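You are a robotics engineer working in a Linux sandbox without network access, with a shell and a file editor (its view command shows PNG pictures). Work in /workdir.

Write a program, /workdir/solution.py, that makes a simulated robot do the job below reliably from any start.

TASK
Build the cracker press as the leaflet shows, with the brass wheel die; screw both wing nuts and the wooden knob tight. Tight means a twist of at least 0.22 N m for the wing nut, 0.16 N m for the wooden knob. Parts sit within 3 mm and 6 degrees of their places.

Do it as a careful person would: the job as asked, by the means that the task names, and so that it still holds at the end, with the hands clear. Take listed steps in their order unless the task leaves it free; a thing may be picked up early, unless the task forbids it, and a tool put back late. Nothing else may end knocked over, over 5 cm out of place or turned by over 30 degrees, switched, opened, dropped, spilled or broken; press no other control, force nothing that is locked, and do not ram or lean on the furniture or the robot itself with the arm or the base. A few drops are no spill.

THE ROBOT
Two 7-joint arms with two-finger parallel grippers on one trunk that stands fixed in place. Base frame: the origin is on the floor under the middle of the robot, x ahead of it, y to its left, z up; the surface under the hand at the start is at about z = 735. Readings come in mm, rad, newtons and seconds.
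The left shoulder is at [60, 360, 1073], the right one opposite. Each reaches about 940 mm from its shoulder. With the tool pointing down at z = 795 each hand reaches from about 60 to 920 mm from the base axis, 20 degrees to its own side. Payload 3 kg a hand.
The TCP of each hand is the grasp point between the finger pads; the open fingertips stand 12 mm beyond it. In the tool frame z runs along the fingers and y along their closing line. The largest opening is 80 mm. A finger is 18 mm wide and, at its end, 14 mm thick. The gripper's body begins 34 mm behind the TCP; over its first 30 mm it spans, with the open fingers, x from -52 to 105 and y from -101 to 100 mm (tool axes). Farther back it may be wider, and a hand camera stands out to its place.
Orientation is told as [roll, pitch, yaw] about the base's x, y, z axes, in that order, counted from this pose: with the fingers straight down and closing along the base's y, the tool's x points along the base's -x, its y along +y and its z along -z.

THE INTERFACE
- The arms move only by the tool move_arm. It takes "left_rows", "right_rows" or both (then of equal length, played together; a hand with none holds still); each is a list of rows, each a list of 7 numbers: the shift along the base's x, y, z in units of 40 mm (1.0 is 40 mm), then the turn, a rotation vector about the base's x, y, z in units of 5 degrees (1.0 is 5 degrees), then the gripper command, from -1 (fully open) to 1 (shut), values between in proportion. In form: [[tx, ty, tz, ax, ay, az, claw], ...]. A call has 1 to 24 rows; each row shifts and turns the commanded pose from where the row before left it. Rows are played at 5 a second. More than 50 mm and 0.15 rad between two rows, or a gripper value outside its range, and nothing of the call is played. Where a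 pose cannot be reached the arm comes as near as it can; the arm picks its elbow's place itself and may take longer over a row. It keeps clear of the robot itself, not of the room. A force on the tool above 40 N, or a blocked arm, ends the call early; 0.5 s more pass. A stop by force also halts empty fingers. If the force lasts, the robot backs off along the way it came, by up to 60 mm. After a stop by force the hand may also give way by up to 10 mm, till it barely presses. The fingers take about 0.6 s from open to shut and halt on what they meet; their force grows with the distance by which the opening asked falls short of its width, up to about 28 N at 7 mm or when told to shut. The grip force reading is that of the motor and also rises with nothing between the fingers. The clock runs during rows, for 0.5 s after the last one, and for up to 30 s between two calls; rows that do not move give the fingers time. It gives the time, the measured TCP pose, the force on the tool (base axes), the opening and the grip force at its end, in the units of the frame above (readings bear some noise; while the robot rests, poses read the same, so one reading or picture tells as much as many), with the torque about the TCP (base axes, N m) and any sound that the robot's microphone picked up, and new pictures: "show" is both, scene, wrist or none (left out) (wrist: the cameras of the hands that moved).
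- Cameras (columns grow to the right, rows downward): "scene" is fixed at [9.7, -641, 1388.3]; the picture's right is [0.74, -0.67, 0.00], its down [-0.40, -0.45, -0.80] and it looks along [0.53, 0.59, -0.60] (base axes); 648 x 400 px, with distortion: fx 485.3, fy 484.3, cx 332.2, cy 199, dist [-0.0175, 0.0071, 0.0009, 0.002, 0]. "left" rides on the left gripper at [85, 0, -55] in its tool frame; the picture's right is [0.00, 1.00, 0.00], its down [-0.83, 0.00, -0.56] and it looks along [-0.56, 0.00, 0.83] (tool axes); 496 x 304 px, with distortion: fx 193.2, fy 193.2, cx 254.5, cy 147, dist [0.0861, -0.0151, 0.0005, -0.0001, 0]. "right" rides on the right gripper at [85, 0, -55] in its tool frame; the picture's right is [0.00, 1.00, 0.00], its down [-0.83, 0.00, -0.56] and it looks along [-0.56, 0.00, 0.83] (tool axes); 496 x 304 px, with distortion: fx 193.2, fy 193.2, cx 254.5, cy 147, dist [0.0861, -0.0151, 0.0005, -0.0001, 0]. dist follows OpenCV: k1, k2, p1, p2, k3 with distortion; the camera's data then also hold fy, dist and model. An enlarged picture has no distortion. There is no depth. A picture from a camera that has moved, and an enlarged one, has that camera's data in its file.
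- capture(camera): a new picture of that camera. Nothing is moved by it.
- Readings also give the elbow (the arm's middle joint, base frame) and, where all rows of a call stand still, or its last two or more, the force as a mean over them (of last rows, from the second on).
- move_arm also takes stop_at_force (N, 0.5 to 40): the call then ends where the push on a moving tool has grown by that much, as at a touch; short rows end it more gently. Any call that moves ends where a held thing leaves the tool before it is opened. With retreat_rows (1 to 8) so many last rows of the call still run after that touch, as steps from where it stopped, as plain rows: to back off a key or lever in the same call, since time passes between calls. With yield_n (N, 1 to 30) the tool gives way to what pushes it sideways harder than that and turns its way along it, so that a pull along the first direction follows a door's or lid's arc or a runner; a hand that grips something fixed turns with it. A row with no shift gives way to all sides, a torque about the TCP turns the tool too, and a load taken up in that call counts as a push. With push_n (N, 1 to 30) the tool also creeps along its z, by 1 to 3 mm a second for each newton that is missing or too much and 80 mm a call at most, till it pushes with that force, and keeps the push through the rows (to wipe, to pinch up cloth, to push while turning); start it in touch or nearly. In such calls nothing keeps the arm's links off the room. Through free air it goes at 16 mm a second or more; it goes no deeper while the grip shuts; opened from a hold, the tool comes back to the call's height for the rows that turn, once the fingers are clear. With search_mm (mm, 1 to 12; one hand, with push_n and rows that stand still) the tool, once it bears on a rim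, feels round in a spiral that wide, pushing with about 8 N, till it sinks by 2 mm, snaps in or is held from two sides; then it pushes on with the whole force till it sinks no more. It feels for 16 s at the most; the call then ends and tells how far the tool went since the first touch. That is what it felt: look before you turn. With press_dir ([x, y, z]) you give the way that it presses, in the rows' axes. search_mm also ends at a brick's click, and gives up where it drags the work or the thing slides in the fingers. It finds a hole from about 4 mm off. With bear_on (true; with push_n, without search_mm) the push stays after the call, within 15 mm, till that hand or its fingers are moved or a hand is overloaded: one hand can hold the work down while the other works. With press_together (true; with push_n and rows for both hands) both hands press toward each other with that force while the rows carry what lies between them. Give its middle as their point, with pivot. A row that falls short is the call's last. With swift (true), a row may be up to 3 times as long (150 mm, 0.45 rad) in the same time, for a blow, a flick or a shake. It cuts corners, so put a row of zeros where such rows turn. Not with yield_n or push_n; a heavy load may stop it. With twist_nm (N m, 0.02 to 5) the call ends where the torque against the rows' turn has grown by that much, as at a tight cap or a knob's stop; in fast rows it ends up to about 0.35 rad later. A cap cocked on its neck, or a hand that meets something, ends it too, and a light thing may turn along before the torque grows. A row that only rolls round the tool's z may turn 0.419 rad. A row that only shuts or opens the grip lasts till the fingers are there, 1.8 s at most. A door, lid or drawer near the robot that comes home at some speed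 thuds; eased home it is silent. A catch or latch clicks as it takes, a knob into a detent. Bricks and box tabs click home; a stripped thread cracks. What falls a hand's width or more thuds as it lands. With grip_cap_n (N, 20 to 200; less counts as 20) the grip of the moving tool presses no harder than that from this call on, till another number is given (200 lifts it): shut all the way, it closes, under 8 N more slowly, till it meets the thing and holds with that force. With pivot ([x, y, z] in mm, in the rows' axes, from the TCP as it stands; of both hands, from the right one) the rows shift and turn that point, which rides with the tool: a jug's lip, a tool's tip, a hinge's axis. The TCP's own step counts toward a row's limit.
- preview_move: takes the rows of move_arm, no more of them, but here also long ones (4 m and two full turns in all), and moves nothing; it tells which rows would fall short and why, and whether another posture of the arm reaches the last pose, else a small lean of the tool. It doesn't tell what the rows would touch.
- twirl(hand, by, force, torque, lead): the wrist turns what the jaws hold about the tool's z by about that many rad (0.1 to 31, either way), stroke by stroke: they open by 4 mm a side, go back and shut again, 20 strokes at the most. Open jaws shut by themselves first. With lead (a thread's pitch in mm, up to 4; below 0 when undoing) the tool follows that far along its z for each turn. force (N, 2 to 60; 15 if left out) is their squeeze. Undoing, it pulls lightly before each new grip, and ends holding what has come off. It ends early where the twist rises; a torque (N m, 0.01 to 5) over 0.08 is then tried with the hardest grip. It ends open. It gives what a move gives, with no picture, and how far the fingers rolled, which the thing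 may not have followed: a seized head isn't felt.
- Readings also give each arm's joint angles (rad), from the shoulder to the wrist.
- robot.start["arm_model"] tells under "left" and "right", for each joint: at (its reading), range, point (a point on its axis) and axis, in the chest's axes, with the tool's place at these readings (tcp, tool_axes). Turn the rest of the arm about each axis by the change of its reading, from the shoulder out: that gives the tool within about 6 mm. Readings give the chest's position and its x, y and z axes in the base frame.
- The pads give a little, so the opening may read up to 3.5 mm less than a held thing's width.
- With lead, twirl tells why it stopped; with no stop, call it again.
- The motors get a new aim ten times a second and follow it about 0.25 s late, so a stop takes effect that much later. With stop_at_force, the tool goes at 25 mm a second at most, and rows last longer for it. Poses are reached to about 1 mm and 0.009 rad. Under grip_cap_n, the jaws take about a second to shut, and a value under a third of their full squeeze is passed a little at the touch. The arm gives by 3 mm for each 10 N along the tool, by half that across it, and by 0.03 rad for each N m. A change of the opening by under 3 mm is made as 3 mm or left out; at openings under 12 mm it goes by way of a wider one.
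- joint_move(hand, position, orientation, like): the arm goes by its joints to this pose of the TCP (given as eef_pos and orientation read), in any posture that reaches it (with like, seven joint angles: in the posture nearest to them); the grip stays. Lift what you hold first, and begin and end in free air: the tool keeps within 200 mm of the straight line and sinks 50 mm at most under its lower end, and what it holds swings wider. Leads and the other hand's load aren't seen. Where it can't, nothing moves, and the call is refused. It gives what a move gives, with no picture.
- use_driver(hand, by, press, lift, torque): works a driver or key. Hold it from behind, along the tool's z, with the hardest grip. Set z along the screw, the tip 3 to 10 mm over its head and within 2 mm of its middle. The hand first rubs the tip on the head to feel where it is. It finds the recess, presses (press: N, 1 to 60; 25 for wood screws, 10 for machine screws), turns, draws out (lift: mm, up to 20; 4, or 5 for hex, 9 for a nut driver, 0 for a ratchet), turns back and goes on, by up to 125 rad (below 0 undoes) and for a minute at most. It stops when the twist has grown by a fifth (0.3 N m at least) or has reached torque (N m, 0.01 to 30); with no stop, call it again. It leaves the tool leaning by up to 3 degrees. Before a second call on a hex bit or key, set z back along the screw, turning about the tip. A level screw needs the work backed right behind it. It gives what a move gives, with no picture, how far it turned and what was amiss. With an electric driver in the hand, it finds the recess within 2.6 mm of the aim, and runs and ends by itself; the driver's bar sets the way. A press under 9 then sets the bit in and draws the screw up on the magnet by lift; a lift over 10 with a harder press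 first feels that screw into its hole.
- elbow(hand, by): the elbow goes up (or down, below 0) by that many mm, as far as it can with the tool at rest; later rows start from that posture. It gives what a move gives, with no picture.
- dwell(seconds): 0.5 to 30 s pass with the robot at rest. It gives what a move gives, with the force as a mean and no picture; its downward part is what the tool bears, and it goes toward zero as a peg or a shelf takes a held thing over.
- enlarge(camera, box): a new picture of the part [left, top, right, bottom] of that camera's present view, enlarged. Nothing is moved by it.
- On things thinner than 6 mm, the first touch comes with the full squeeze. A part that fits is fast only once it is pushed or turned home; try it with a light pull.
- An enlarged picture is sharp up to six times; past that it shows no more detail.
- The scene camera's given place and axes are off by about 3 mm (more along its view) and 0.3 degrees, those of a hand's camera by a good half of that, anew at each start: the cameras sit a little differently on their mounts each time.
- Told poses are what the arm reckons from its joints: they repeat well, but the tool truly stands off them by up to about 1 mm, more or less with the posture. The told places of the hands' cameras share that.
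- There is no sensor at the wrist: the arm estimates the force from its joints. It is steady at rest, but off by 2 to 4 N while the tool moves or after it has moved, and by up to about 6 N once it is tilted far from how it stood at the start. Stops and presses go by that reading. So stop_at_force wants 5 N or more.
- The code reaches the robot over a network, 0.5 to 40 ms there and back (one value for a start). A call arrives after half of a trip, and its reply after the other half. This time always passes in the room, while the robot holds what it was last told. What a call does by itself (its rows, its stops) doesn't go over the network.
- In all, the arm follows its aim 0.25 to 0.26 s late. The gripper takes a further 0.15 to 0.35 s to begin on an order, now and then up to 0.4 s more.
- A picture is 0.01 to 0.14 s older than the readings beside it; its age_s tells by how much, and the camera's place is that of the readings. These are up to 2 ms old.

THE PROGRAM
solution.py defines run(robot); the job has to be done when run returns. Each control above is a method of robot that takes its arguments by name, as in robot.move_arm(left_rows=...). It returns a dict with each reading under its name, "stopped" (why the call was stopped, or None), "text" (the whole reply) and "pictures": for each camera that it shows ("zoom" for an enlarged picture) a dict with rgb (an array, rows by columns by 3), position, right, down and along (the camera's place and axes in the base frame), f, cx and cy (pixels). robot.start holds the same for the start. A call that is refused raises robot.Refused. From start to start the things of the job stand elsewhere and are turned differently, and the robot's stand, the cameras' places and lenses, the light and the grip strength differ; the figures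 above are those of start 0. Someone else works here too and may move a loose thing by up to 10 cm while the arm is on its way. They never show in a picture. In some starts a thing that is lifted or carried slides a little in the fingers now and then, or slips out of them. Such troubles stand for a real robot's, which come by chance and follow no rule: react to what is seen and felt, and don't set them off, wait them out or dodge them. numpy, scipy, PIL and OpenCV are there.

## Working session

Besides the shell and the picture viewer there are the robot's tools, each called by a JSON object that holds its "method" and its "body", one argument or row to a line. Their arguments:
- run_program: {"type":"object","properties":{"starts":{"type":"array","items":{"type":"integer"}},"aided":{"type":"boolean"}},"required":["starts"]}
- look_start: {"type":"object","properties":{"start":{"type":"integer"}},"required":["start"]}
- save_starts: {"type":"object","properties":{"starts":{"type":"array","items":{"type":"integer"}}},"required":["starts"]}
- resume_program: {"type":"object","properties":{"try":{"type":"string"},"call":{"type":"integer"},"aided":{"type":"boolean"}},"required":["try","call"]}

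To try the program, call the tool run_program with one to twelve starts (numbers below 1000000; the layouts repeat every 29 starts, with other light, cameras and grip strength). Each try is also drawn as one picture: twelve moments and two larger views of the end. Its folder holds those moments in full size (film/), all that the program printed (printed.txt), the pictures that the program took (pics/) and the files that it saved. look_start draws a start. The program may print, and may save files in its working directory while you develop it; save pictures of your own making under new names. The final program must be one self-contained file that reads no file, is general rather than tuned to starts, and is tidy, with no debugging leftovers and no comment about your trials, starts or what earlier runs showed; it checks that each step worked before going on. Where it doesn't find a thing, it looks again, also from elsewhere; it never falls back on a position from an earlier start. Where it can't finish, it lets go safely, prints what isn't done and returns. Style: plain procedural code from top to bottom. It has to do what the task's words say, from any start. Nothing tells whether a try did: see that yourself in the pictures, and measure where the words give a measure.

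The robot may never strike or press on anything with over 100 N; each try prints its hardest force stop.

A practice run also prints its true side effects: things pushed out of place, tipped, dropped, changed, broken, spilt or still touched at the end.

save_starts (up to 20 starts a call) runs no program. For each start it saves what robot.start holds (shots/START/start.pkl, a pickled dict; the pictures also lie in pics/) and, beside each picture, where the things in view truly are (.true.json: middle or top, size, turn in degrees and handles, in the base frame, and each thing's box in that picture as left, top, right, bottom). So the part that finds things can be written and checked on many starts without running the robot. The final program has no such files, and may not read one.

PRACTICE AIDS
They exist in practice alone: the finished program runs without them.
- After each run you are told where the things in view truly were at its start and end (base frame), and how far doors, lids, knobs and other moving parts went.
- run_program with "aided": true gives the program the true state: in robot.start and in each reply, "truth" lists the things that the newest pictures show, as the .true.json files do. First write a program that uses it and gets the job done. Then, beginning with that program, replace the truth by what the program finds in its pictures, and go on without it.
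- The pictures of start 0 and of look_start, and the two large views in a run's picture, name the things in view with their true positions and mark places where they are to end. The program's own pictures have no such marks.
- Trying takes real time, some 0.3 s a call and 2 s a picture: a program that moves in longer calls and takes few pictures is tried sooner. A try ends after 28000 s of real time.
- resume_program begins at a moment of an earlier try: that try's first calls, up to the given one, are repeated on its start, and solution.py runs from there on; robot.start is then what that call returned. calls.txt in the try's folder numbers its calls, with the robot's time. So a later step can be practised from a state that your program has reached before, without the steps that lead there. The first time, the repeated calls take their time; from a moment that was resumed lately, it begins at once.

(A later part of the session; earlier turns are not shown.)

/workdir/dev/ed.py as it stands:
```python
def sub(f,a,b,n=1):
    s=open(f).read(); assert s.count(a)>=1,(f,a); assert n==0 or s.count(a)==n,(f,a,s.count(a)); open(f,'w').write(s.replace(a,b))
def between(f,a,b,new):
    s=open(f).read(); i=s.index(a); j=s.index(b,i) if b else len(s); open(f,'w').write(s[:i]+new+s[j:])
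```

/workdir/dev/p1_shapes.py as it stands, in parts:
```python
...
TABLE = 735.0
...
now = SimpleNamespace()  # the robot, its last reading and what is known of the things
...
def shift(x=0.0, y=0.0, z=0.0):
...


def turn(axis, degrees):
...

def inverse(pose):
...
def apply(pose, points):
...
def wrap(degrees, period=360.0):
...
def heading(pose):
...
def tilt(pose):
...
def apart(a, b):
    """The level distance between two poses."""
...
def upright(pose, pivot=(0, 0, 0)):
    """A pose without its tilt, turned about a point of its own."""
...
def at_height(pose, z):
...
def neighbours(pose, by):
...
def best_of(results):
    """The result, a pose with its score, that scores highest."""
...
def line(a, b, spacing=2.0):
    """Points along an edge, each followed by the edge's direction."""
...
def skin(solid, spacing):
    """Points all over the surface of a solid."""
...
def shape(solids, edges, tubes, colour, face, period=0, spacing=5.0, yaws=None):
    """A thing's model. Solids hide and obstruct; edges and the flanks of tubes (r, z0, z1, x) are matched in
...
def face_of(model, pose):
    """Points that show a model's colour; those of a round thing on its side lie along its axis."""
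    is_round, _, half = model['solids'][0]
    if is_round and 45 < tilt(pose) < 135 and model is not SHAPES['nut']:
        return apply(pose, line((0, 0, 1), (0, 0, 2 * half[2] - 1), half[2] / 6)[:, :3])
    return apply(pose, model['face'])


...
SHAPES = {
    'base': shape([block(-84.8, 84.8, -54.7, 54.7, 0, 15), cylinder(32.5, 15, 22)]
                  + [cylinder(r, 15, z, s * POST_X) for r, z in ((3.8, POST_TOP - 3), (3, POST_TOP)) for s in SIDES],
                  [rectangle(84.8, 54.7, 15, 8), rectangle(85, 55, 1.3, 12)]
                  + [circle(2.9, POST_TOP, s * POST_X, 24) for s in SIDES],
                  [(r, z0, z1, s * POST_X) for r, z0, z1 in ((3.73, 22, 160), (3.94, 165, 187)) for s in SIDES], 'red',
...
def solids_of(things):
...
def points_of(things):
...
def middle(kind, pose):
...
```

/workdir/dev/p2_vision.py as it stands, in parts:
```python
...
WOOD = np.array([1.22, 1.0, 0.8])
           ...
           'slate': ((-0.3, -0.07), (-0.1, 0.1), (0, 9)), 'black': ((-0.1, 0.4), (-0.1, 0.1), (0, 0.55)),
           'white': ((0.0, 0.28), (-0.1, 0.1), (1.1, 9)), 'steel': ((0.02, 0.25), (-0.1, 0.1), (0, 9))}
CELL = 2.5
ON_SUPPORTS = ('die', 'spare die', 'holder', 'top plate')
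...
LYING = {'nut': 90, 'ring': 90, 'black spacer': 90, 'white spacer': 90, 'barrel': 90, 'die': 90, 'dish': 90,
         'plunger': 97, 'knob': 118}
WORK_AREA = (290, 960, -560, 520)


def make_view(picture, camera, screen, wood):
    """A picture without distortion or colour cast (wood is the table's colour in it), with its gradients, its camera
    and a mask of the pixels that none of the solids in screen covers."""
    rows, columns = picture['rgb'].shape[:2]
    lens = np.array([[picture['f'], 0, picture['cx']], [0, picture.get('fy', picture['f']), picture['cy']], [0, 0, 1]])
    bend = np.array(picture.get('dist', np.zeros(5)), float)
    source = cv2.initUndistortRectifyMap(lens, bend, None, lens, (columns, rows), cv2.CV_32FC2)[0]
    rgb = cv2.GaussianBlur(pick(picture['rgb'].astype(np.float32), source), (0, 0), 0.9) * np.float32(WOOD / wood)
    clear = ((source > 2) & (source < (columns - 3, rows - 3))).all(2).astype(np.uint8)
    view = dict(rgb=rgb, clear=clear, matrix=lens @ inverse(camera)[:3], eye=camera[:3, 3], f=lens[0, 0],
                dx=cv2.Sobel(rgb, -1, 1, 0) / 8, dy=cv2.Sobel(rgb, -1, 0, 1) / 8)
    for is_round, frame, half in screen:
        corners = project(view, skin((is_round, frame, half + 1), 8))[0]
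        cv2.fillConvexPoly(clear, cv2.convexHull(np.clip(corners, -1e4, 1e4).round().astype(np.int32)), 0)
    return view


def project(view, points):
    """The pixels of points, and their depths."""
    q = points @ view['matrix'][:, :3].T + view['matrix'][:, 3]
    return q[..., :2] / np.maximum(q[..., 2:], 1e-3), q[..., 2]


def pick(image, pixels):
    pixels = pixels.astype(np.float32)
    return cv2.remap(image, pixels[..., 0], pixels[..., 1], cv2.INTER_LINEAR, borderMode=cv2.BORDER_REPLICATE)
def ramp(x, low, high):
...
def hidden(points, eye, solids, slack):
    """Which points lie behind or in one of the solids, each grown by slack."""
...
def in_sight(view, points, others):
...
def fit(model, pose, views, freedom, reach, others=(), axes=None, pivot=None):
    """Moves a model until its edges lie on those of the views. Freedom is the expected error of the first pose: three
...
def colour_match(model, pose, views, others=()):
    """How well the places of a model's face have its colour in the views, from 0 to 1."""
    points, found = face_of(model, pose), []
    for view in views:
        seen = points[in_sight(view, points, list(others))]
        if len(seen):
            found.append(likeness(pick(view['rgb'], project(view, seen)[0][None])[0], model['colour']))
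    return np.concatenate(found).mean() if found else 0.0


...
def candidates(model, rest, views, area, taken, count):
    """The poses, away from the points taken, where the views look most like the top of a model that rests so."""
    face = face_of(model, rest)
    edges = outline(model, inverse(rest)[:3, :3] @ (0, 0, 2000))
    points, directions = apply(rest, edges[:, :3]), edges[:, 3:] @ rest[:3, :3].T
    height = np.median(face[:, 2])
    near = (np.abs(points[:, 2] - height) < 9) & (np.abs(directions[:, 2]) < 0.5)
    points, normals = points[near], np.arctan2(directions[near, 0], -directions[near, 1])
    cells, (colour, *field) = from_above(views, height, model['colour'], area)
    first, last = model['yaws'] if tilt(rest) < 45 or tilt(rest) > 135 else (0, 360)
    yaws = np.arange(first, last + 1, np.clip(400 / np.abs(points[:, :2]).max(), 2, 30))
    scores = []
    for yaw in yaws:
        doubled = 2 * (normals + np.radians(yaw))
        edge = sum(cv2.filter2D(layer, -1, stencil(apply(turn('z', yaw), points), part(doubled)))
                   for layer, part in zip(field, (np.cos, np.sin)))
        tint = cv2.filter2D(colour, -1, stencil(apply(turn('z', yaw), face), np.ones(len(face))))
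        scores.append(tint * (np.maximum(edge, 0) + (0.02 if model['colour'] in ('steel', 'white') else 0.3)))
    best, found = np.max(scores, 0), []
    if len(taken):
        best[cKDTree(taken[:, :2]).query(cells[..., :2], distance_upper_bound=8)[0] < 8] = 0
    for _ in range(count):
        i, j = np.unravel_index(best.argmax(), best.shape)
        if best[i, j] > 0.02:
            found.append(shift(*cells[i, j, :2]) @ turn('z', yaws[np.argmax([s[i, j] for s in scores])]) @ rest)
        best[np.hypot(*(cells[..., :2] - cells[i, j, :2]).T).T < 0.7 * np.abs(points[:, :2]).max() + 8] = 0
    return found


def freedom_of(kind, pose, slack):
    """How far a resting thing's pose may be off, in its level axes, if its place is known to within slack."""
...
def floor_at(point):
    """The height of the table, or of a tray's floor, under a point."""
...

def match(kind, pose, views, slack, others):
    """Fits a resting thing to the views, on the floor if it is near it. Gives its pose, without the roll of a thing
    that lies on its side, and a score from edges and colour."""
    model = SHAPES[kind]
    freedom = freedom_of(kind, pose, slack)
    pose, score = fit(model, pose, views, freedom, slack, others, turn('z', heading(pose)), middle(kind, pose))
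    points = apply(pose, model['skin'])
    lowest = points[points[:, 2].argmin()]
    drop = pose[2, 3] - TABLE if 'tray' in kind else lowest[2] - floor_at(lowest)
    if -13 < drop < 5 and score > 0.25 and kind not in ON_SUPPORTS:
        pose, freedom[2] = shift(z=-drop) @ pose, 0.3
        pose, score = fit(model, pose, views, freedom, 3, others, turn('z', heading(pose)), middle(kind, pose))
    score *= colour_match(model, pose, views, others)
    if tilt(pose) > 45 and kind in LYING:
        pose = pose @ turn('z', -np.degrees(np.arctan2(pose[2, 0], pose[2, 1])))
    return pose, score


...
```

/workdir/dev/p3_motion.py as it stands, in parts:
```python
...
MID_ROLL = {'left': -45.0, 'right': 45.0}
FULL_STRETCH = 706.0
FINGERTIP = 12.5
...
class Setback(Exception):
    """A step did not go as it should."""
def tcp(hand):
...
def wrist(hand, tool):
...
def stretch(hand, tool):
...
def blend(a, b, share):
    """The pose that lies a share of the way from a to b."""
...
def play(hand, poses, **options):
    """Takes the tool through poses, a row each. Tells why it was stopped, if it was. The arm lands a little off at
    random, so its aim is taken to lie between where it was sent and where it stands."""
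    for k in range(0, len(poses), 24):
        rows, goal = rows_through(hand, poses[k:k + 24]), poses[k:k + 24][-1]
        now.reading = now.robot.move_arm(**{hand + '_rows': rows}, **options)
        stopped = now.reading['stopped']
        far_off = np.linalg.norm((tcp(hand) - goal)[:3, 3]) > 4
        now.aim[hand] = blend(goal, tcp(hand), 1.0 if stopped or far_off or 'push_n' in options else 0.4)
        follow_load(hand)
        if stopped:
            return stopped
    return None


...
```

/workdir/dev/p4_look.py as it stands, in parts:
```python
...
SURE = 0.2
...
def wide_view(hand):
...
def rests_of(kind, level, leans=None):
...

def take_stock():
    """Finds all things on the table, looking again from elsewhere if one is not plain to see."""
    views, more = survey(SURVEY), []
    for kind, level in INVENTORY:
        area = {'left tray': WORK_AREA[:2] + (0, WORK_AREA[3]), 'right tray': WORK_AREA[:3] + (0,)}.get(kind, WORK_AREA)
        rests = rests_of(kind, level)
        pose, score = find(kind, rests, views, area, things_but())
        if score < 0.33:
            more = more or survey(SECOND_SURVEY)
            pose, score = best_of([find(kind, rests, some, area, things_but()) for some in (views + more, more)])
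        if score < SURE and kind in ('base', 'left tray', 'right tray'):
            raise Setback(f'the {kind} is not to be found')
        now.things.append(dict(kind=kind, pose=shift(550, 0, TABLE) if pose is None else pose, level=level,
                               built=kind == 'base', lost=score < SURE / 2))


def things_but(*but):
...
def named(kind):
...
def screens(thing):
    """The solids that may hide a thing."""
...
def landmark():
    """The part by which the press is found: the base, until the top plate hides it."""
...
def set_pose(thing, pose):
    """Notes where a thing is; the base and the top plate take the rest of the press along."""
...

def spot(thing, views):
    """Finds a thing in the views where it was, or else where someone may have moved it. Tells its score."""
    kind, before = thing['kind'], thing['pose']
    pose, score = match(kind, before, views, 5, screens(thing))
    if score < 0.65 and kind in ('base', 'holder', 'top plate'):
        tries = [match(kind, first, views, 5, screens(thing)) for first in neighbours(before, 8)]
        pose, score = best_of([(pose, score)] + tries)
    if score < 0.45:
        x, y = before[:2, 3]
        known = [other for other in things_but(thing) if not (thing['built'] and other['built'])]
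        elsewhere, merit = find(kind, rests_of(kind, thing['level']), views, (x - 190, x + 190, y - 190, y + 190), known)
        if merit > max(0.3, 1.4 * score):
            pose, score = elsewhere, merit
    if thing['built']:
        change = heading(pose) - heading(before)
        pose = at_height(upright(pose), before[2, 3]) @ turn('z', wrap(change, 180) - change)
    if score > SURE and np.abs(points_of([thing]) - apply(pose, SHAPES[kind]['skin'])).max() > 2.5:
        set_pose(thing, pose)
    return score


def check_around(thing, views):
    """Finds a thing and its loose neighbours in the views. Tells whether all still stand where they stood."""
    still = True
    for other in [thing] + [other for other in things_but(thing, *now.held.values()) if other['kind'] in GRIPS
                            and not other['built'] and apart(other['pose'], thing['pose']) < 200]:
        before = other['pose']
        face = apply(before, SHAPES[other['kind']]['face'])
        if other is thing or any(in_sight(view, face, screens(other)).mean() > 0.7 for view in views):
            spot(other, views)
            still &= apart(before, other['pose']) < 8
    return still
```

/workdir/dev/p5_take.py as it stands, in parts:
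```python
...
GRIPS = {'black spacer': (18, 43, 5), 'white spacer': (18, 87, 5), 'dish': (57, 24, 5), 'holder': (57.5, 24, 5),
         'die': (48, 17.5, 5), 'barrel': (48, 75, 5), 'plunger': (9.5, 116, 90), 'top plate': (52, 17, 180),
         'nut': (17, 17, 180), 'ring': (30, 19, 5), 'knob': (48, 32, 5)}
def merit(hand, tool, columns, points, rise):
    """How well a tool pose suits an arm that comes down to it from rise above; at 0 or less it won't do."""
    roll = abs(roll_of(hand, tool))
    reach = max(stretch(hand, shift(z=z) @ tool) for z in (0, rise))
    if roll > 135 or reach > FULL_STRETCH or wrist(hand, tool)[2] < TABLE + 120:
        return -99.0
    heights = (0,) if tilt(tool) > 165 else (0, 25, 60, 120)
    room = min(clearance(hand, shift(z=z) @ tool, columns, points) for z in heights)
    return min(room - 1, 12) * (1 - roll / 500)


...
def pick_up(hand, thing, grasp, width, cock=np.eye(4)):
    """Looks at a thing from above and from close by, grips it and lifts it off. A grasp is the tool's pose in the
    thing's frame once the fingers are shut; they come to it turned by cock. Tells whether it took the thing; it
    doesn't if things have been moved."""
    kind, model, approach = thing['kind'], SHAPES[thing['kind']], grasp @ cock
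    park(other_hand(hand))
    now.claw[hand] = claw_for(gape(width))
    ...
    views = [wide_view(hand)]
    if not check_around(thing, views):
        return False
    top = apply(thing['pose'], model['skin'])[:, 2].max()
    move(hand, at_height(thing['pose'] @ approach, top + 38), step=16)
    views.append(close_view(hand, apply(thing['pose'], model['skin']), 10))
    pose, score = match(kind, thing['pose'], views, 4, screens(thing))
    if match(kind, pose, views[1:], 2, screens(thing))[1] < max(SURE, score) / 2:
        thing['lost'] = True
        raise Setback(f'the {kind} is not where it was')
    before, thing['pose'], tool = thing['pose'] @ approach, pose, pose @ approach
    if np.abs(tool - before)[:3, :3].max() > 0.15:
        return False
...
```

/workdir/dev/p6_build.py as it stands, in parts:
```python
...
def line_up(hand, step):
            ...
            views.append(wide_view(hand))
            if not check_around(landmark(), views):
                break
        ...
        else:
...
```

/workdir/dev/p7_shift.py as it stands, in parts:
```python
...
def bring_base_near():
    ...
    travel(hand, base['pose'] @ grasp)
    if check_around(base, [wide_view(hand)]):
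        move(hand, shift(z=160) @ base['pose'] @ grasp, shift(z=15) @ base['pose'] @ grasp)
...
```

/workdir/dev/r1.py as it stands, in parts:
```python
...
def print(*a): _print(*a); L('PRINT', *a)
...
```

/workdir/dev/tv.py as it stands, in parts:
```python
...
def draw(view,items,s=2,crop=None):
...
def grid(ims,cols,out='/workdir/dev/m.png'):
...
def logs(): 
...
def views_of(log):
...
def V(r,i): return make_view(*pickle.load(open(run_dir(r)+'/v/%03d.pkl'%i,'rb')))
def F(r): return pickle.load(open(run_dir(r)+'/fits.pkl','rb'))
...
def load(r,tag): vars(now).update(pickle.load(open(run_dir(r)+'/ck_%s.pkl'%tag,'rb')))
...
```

```bash
cd /workdir/runs/026_start4; sed -n '219,232p' calls.txt | cut -c1-400; cat > /workdir/dev/t.py <<'EOF'
from tv import *
r='026_start3'; load(r,5)
f=F(r)
for k,x in enumerate(f):
    if x['kind']=='plunger' and 150<=x['call']<=153: print(k,x['call'],x['views'],x['out'][:3,3],x['score'])
ids=[x for x in f if x['call']==151][0]['views']; print(ids)
true=shift(721,-288,741)@turn('z',77)
ims=[draw(V(r,ids[0]),[(SHAPES['plunger'],true),(SHAPES['plunger'],shift(862.7,-154.8,740.5)@turn('z',20))],2)]
r='026_start4'; load(r,5)
ids=[x for x in F(r) if x['call']==219][0]['views']; print(ids)
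g=shift(292.4,516.9,756.4)@turn('z',-1.3)@turn('x',97)
ims+=[draw(V(r,i),[(SHAPES['plunger'],g),(SHAPES['plunger'],shift(901.4,179.5,756.4)@turn('z',1.6)@turn('x',97))],2) for i in (ids[0],ids[3],ids[5])]
grid(ims,2)
EOF
cd /workdir/dev; python t.py
```

```text
219 333.2 s capture
220 346.4 s move_arm
221 350.9 s move_arm
222 350.9 s capture
223 352.5 s move_arm
224 352.5 s enlarge
225 353.6 s move_arm
226 354.3 s move_arm
227 355.6 s move_arm
228 355.6 s capture
229 356.4 s move_arm
230 356.4 s capture
231 357.1 s move_arm
232 357.9 s move_arm
132 151 [64] [ 722.03 -288.97  739.02] 0.6182732958025611
133 151 [64] [ 720.89 -288.93  740.91] 0.6084942771081521
138 153 [65] [ 862.95 -155.34  740.81] 0.32286595233409393
[64]
[79, 80, 81, 82, 83, 84, 85, 86, 87, 88, 89]
```

View /workdir/dev/m.png

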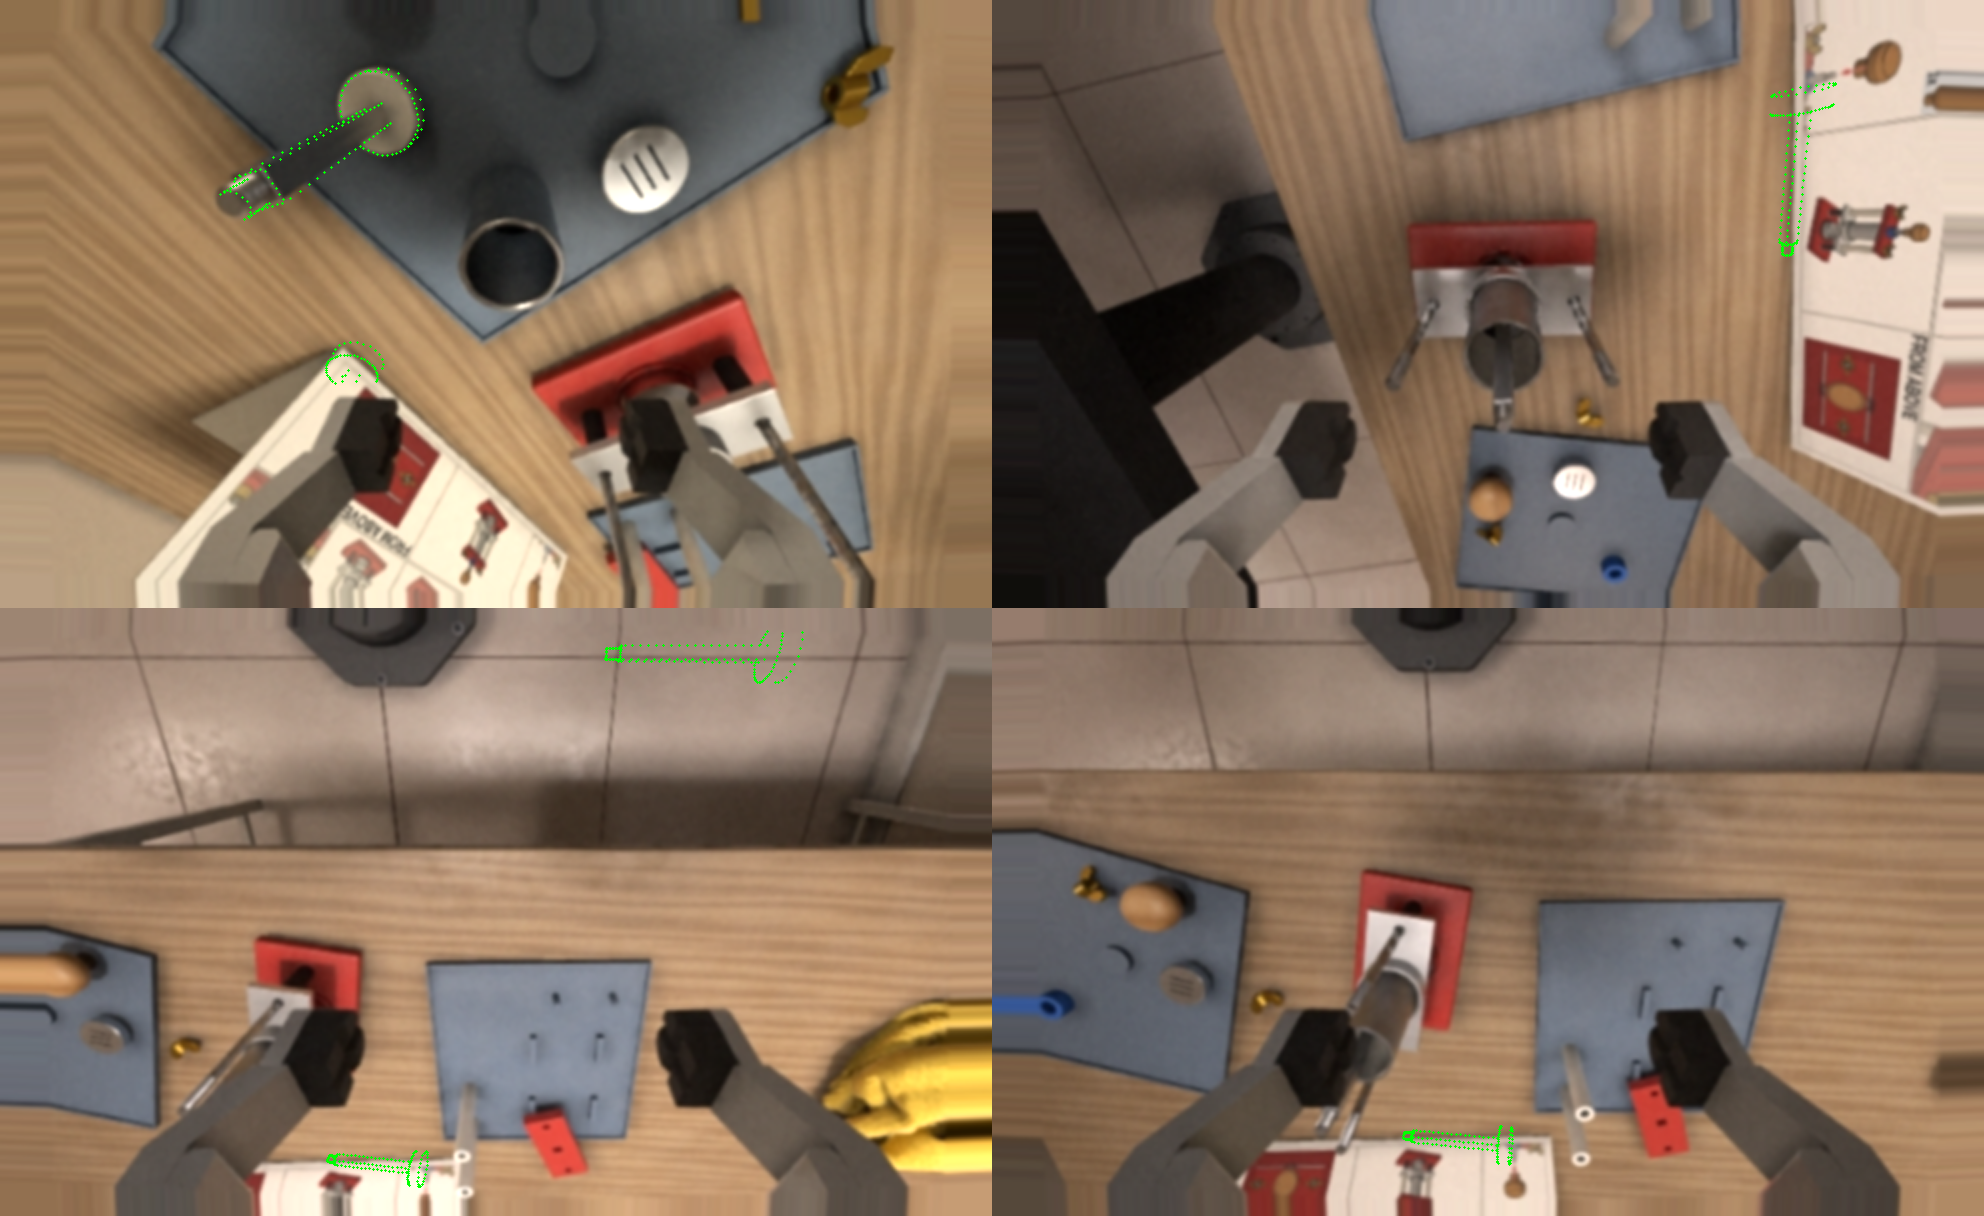

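```bash
cd /workdir/dev; cat > t.py <<'EOF'
from tv import *
import tv
ims=[]
for s,log,tr in logs():
    views=views_of(log); things=pickle.load(open('stock/%d.pkl'%s,'rb')); now.things=things
    x,y=np.meshgrid(np.arange(1100,150,-4.),np.arange(800,-800,-4.),indexing='ij'); cells=np.stack([x,y,np.full_like(x,735)],-1).astype(np.float32)
    acc=0;tot=1e-3
    for v in views:
        px,d=project(v,cells); px=np.clip(px,-9,9999); w=cv2.erode(pick(v['clear'],px),np.ones((3,3),np.uint8))*(d>20)*np.minimum(v['f']*4/np.maximum(d,20),1.5)**4
        acc=acc+w[...,None]*pick(v['rgb'],px); tot=tot+w
    im=acc/tot[...,None]
    col=np.log(im[:,100:300,0]+.04)-np.log(im[:,100:300,2]+.04); prof=np.median(col,1)
    xs=x[:,0]; k=np.where((xs<560)&(xs>200))[0]; g=prof[k[:-2]]-prof[k[2:]]; edge=xs[k[1:-1]][g.argmax()]
    lf=named('leaflet')['pose']; tr=points_of([t for t in things if 'tray' in t['kind']])
    print(s,'edge',edge,'leaflet',lf[:3,3].round(),round(heading(lf)),'d',round(lf[0,3]-edge),'tray minx',round(tr[:,0].min()-edge),'tray y',tr[:,1].min().round(),tr[:,1].max().round(), 'tray mid',round(np.mean([t['pose'][0,3] for t in things if 'tray' in t['kind']])-edge))
    ims.append(np.clip(im*130,0,255).astype(np.uint8))
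grid(ims,4)
EOF
python t.py
```

```text
12 edge 300.0 leaflet [929.  48. 736.] -12 d 629 tray minx 244 tray y -328.0 482.0 tray mid 400
2 edge 300.0 leaflet [ 919. -109.  735.] 3 d 619 tray minx 222 tray y -519.0 305.0 tray mid 392
5 edge 488.0 leaflet [802.   1. 744.] -11 d 314 tray minx -97 tray y -407.0 463.0 tray mid 96
7 edge 300.0 leaflet [ 872. -108.  735.] 1 d 572 tray minx 141 tray y -542.0 315.0 tray mid 328
0 edge 324.0 leaflet [ 776. -124.  736.] -11 d 452 tray minx 86 tray y -490.0 326.0 tray mid 242
1 edge 328.0 leaflet [ 775. -123.  735.] -2 d 447 tray minx 65 tray y -519.0 317.0 tray mid 222
10 edge 328.0 leaflet [797. -81. 736.] 3 d 469 tray minx 74 tray y -444.0 362.0 tray mid 259
14 edge 328.0 leaflet [851. -55. 736.] 0 d 523 tray minx 126 tray y -476.0 366.0 tray mid 315
16 edge 324.0 leaflet [721. -45. 736.] -5 d 397 tray minx 1 tray y -440.0 426.0 tray mid 177
17 edge 324.0 leaflet [744.   6. 741.] -2 d 420 tray minx 34 tray y -406.0 415.0 tray mid 207
18 edge 328.0 leaflet [852. -98. 736.] 1 d 524 tray minx 140 tray y -465.0 364.0 tray mid 306
19 edge 328.0 leaflet [851. -59. 736.] 3 d 523 tray minx 169 tray y -372.0 465.0 tray mid 322
3 edge 324.0 leaflet [865.  41. 735.] -1 d 541 tray minx 161 tray y -414.0 416.0 tray mid 325
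4 edge 324.0 leaflet [915.  23. 736.] 2 d 591 tray minx 169 tray y -415.0 458.0 tray mid 368
6 edge 324.0 leaflet [849. -95. 736.] 4 d 525 tray minx 147 tray y -464.0 351.0 tray mid 315
9 edge 324.0 leaflet [748.  35. 736.] -3 d 424 tray minx 61 tray y -362.0 451.0 tray mid 218
```

View /workdir/dev/m.png

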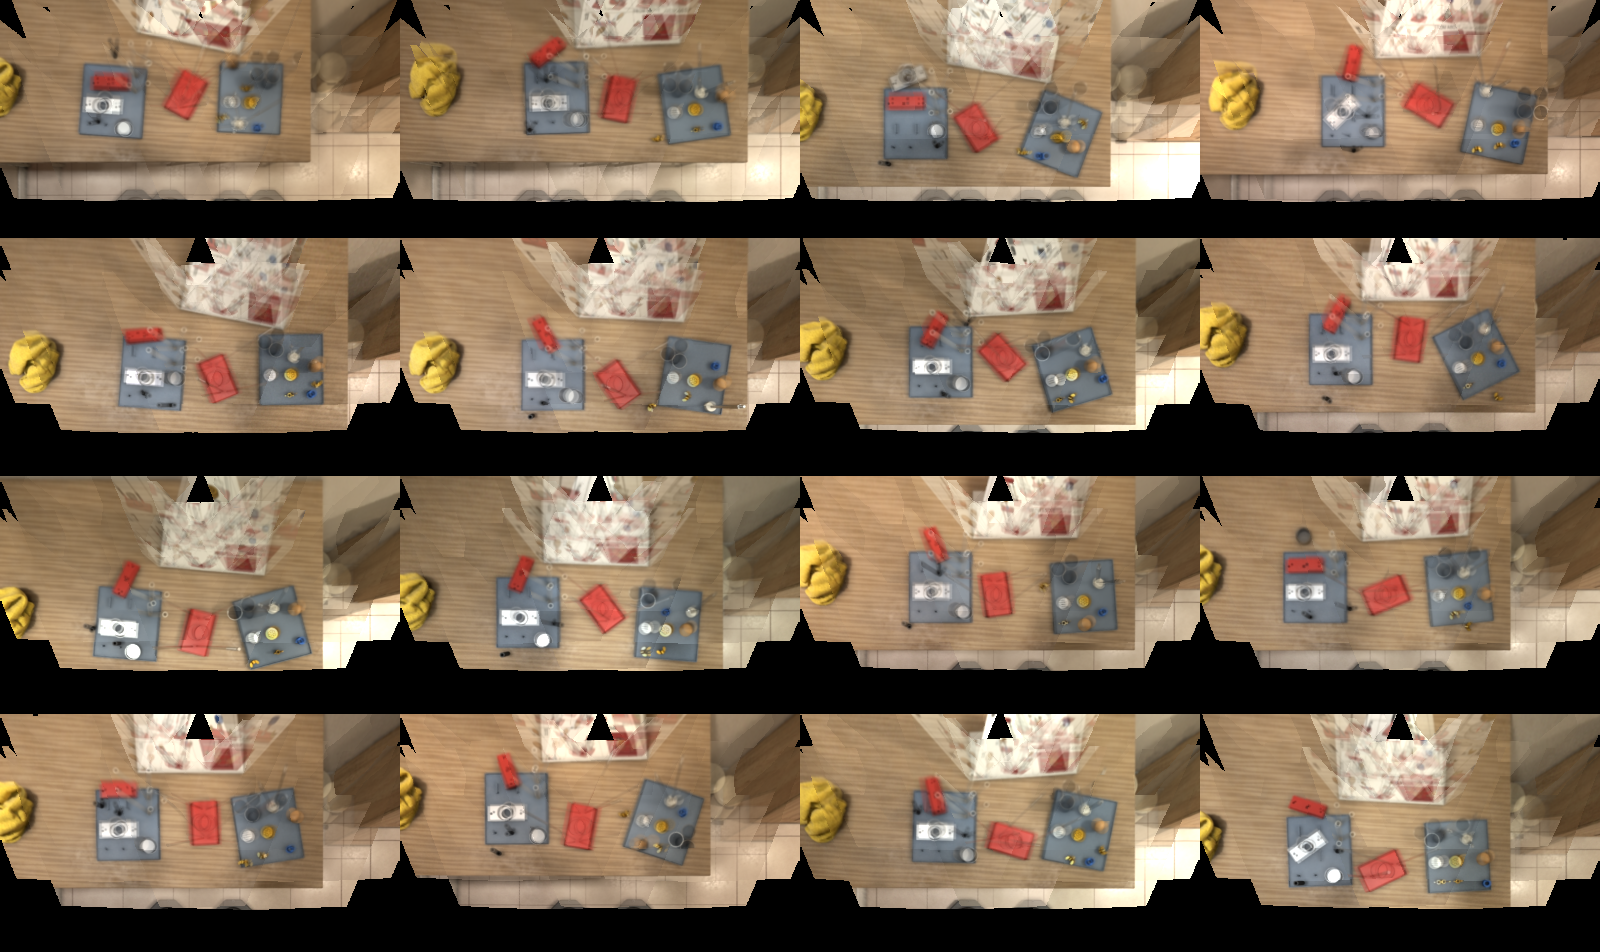

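```bash
cd /workdir/dev; python - <<'EOF'
from ed import *
sub('p1_shapes.py','''        return apply(pose, line((0, 0, 1), (0, 0, 2 * half[2] - 1), half[2] / 6)[:, :3])
    return apply(pose, model['face'])''','''        return apply(pose, line((0, 0, 1), (0, 0, 2 * half[2] - 1), half[2] / 6)[:, :3])
    return apply(pose, model['face'] * (1, 1, tilt(pose) < 135))''')
sub('p2_vision.py',"'white': ((0.0, 0.28), (-0.1, 0.1), (1.1, 9))","'white': ((0.0, 0.28), (-0.1, 0.1), (0.85, 9))")
sub('p2_vision.py','WORK_AREA = (290, 960, -560, 520)\n','')
between('p2_vision.py','def make_view','def project','''def make_view(picture, camera, screen, wood):
    """A picture without distortion or colour cast (wood is the table's colour in it), with its gradients, its camera
    and a mask of the pixels that none of the solids in screen covers."""
    rows, columns = picture['rgb'].shape[:2]
    lens = np.array([[picture['f'], 0, picture['cx']], [0, picture.get('fy', picture['f']), picture['cy']], [0, 0, 1]])
    bend = np.array(picture.get('dist', np.zeros(5)), float)
    source = cv2.initUndistortRectifyMap(lens, bend, None, lens, (columns, rows), cv2.CV_32FC2)[0]
    rgb = cv2.GaussianBlur(pick(picture['rgb'].astype(np.float32), source), (0, 0), 0.9) * np.float32(WOOD / wood)
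    clear = ((source > 2) & (source < (columns - 3, rows - 3))).all(2).astype(np.uint8)
    view = dict(rgb=rgb, clear=clear, matrix=lens @ inverse(camera)[:3], eye=camera[:3, 3], f=lens[0, 0],
                dx=cv2.Sobel(rgb, -1, 1, 0) / 8, dy=cv2.Sobel(rgb, -1, 0, 1) / 8)
    return masked(view, screen, 1)


def masked(view, solids, margin):
    """A view without the pixels that show some solids."""
    clear = view['clear'].copy()
    for is_round, frame, half in solids:
        pixels, depth = project(view, skin((is_round, frame, half + margin), 8))
        if (depth > 5).any():
            cv2.fillConvexPoly(clear, cv2.convexHull(pixels[depth > 5].round().astype(np.int32)), 0)
    return dict(view, clear=clear)


''')
sub('p2_vision.py','''    """How well the places of a model's face have its colour in the views, from 0 to 1."""''','''    """How well the places of a model's face have its colour in the views, from 0 to 1; fairly well if all are hidden."""''')
sub('p2_vision.py',"return np.concatenate(found).mean() if found else 0.0","return np.concatenate(found).mean() if found else 0.7")
sub('p2_vision.py','''    near = (np.abs(points[:, 2] - height) < 9) & (np.abs(directions[:, 2]) < 0.5)
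''','''    off_level = np.abs(points[:, 2] - height) + 99 * (np.abs(directions[:, 2]) > 0.5)
    near = off_level < max(9, np.percentile(off_level, 10) + 1)
''')
between('p2_vision.py','def match(',None,'''def settle(kind, pose, views, slack, others):
    """Fits a resting thing to the views, on the floor if it is near it. Gives its pose, without the roll of a thing
    that lies on its side, and the score of its edges."""
    model = SHAPES[kind]
    freedom = freedom_of(kind, pose, slack)
    pose, score = fit(model, pose, views, freedom, slack, others, turn('z', heading(pose)), middle(kind, pose))
    points = apply(pose, model['skin'])
    lowest = points[points[:, 2].argmin()]
    drop = pose[2, 3] - TABLE if 'tray' in kind else lowest[2] - floor_at(lowest)
    if -13 < drop < 5 and score > 0.25 and kind not in ON_SUPPORTS:
        pose, freedom[2] = shift(z=-drop) @ pose, 0.3
        pose, score = fit(model, pose, views, freedom, 3, others, turn('z', heading(pose)), middle(kind, pose))
    if 45 < tilt(pose) < 135 and kind in LYING:
        pose = pose @ turn('z', -np.degrees(np.arctan2(pose[2, 0], pose[2, 1])))
    return pose, score


def share_seen(kind, pose, views, others):
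    """The largest share of a thing that one of the views has in sight."""
    points = SHAPES[kind]['skin']
    return max(in_sight(view, apply(pose, points[::len(points) // 100 + 1]), others).mean() for view in views)


def match(kind, pose, views, slack, others):
    """Like settle, but the score also tells whether the colour is right and enough is seen."""
    pose, score = settle(kind, pose, views, slack, others)
    if score > 0.1:
        score *= colour_match(SHAPES[kind], pose, views, others) * ramp(share_seen(kind, pose, views, others), 0.1, 0.4)
    return pose, score


def find(kind, rests, views, area, known):
    """The best pose for a kind of thing that is none of the known things, with its score."""
    others = solids_of(known)
    taken = points_of([thing for thing in known if ('tray' in thing['kind']) == ('tray' in kind)])
    views = [masked(view, solids_of([thing for thing in known if thing['kind'] == 'leaflet']), 8) for view in views]
    lists = [candidates(SHAPES[kind], rest, views, area, taken, 12) for rest in rests]
    best = None, 0.0
    for rank in range(12):
        if rank < 4 or best[1] < 0.45:
            found = [match(kind, poses[rank], views, 6, others) for poses in lists if rank < len(poses)]
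            best = best_of([best] + found)
    return best
''')
sub('p4_look.py','''def take_stock():''','''def area_for(kind):
    """Where to seek a kind of thing, as x0, x1, y0, y1: around the trays, once they are found."""
    trays = [thing['pose'][:2, 3] for thing in now.things if 'tray' in thing['kind']]
    if len(trays) < 2:
        return 290, 960, -560 * (kind != 'left tray'), 520 * (kind != 'right tray')
    x = np.mean(trays, 0)[0]
    return x - 235, x + 290, trays[1][1] - 220, trays[0][1] + 300


def take_stock():''')
sub('p4_look.py','''        area = {'left tray': WORK_AREA[:2] + (0, WORK_AREA[3]), 'right tray': WORK_AREA[:3] + (0,)}.get(kind, WORK_AREA)
        rests = rests_of(kind, level)
''','''        area, rests = area_for(kind), rests_of(kind, level)
''')
sub('p4_look.py',"if score < 0.33:","if score < (SURE if 'tray' in kind else 0.33):")
between('p4_look.py','def spot(',None,'''def spot(thing, views):
    """Finds a thing in the views where it was, or else where someone may have moved it. Tells its score."""
    kind, before = thing['kind'], thing['pose']
    pose, score = settle(kind, before, views, 5, screens(thing))
    if score < 0.65 and kind in ('base', 'holder', 'top plate'):
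        tries = [settle(kind, first, views, 5, screens(thing)) for first in neighbours(before, 8)]
        pose, score = best_of([(pose, score)] + tries)
    if score < 0.45:
        x, y = middle(kind, before)[:2]
        known = [other for other in things_but(thing) if not (thing['built'] and other['built'])]
        rests = rests_of(kind, thing['level'], None if tilt(before) < 45 else (0, LYING.get(kind, 90)))
        elsewhere, merit = find(kind, rests, views, (x - 180, x + 180, y - 180, y + 180), known)
        if merit > max(0.33, score + 0.1) and np.hypot(*middle(kind, elsewhere)[:2] - (x, y)) < 125:
            pose, score = elsewhere, merit
    if thing['built']:
        change = heading(pose) - heading(before)
        pose = at_height(upright(pose), before[2, 3]) @ turn('z', wrap(change, 180) - change)
    if score > 0.33 and np.abs(points_of([thing]) - apply(pose, SHAPES[kind]['skin'])).max() > 2.5:
        set_pose(thing, pose)
    return score


def check_around(thing, views):
    """Finds a thing and its loose neighbours in the views. Tells its score, and whether all stand where they stood."""
    loose = [other for other in things_but(thing, *now.held.values()) if other['kind'] in GRIPS and not other['built']
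             and apart(other['pose'], thing['pose']) < 200
             and share_seen(other['kind'], other['pose'], views, screens(other)) > 0.7]
    before = [other['pose'] for other in [thing] + loose]
    scores = [spot(other, views) for other in [thing] + loose]
    return scores[0], all(apart(pose, other['pose']) < 8 for pose, other in zip(before, [thing] + loose))
''')
sub('p5_take.py','''    if not check_around(thing, views):
        return False
''','''    from_afar, still = check_around(thing, views)
    if not still:
        return False
''')
sub('p5_take.py','''    pose, score = match(kind, thing['pose'], views, 4, screens(thing))
    if match(kind, pose, views[1:], 2, screens(thing))[1] < max(SURE, score) / 2:
        thing['lost'] = True
        raise Setback(f'the {kind} is not where it was')
''','''    pose = settle(kind, thing['pose'], views, 4, screens(thing))[0]
    if settle(kind, pose, views[1:], 2, screens(thing))[1] < 0.3:
        if from_afar > 0.45:
            return False
        thing['lost'] = True
        raise Setback(f'the {kind} is not where it was')
''')
sub('p5_take.py',"if roll > 135 or reach > FULL_STRETCH or wrist(hand, tool)[2] < TABLE + 120:","if roll > 135 or max(reach) > FULL_STRETCH or min(reach) < FOLDED or wrist(hand, tool)[2] < TABLE + 120:")
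sub('p5_take.py',"reach = max(stretch(hand, shift(z=z) @ tool) for z in (0, rise))","reach = [stretch(hand, shift(z=z) @ tool) for z in (0, rise)]")
sub('p3_motion.py',"FULL_STRETCH = 706.0","FULL_STRETCH, FOLDED = 706.0, 250.0")
sub('p3_motion.py','''        far_off = np.linalg.norm((tcp(hand) - goal)[:3, 3]) > 4
        now.aim[hand] = blend(goal, tcp(hand), 1.0 if stopped or far_off or 'push_n' in options else 0.4)
''','''        miss = np.linalg.norm((tcp(hand) - goal)[:3, 3])
        if miss > 12 and not stopped and 'push_n' not in options:
            stopped = 'the pose is out of its reach'
        now.aim[hand] = blend(goal, tcp(hand), 1.0 if stopped or miss > 4 or 'push_n' in options else 0.4)
''')
sub('p6_build.py',"if not check_around(landmark(), views):","if not check_around(landmark(), views)[1]:")
sub('p7_shift.py',"if check_around(base, [wide_view(hand)]):","if check_around(base, [wide_view(hand)])[1]:")
sub('p8_seek.py','WORK_AREA','area_for(kind)')
EOF
grep -n WORK_AREA *.py; ./build.sh r1.py; (python stock.py 0 > o0.txt 2>&1 &  python stock.py 1 > o1.txt 2>&1; wait); cat o0.txt o1.txt | cut -c1-260
```

```text
12 19 [('die', 1, 3), ('knob', 4, 1), ('spare die', 0, 3)] cpu 61
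2 19 [('right tray', 3, 0), ('top plate', 3, 1)] cpu 52
0 19 [] cpu 29
10 19 [] cpu 26
14 19 [('left tray', 3, 0)] cpu 40
16 19 [('dish', 1, -9), ('black spacer', 13, 0)] cpu 25
18 19 [('nut', 6, 0)] cpu 44
4 19 [('left tray', 3, 0), ('top plate', 6, -1)] cpu 32
6 19 [('right tray', 3, 0)] cpu 31
5 19 [('left tray', 3, 0), ('die', 3, -1), ('spare die', 3, 0), ('nut', 3, 0)] cpu 36
7 19 [] cpu 39
1 19 [('base', 3, 0), ('top plate', 3, 0), ('black spacer', 4, 0), ('black spacer', 5, 0), ('nut', 1, -6)] cpu 27
17 19 [('dish', 3, 0)] cpu 31
19 19 [] cpu 30
3 19 [('spare die', 0, 4)] cpu 23
9 19 [] cpu 35
```

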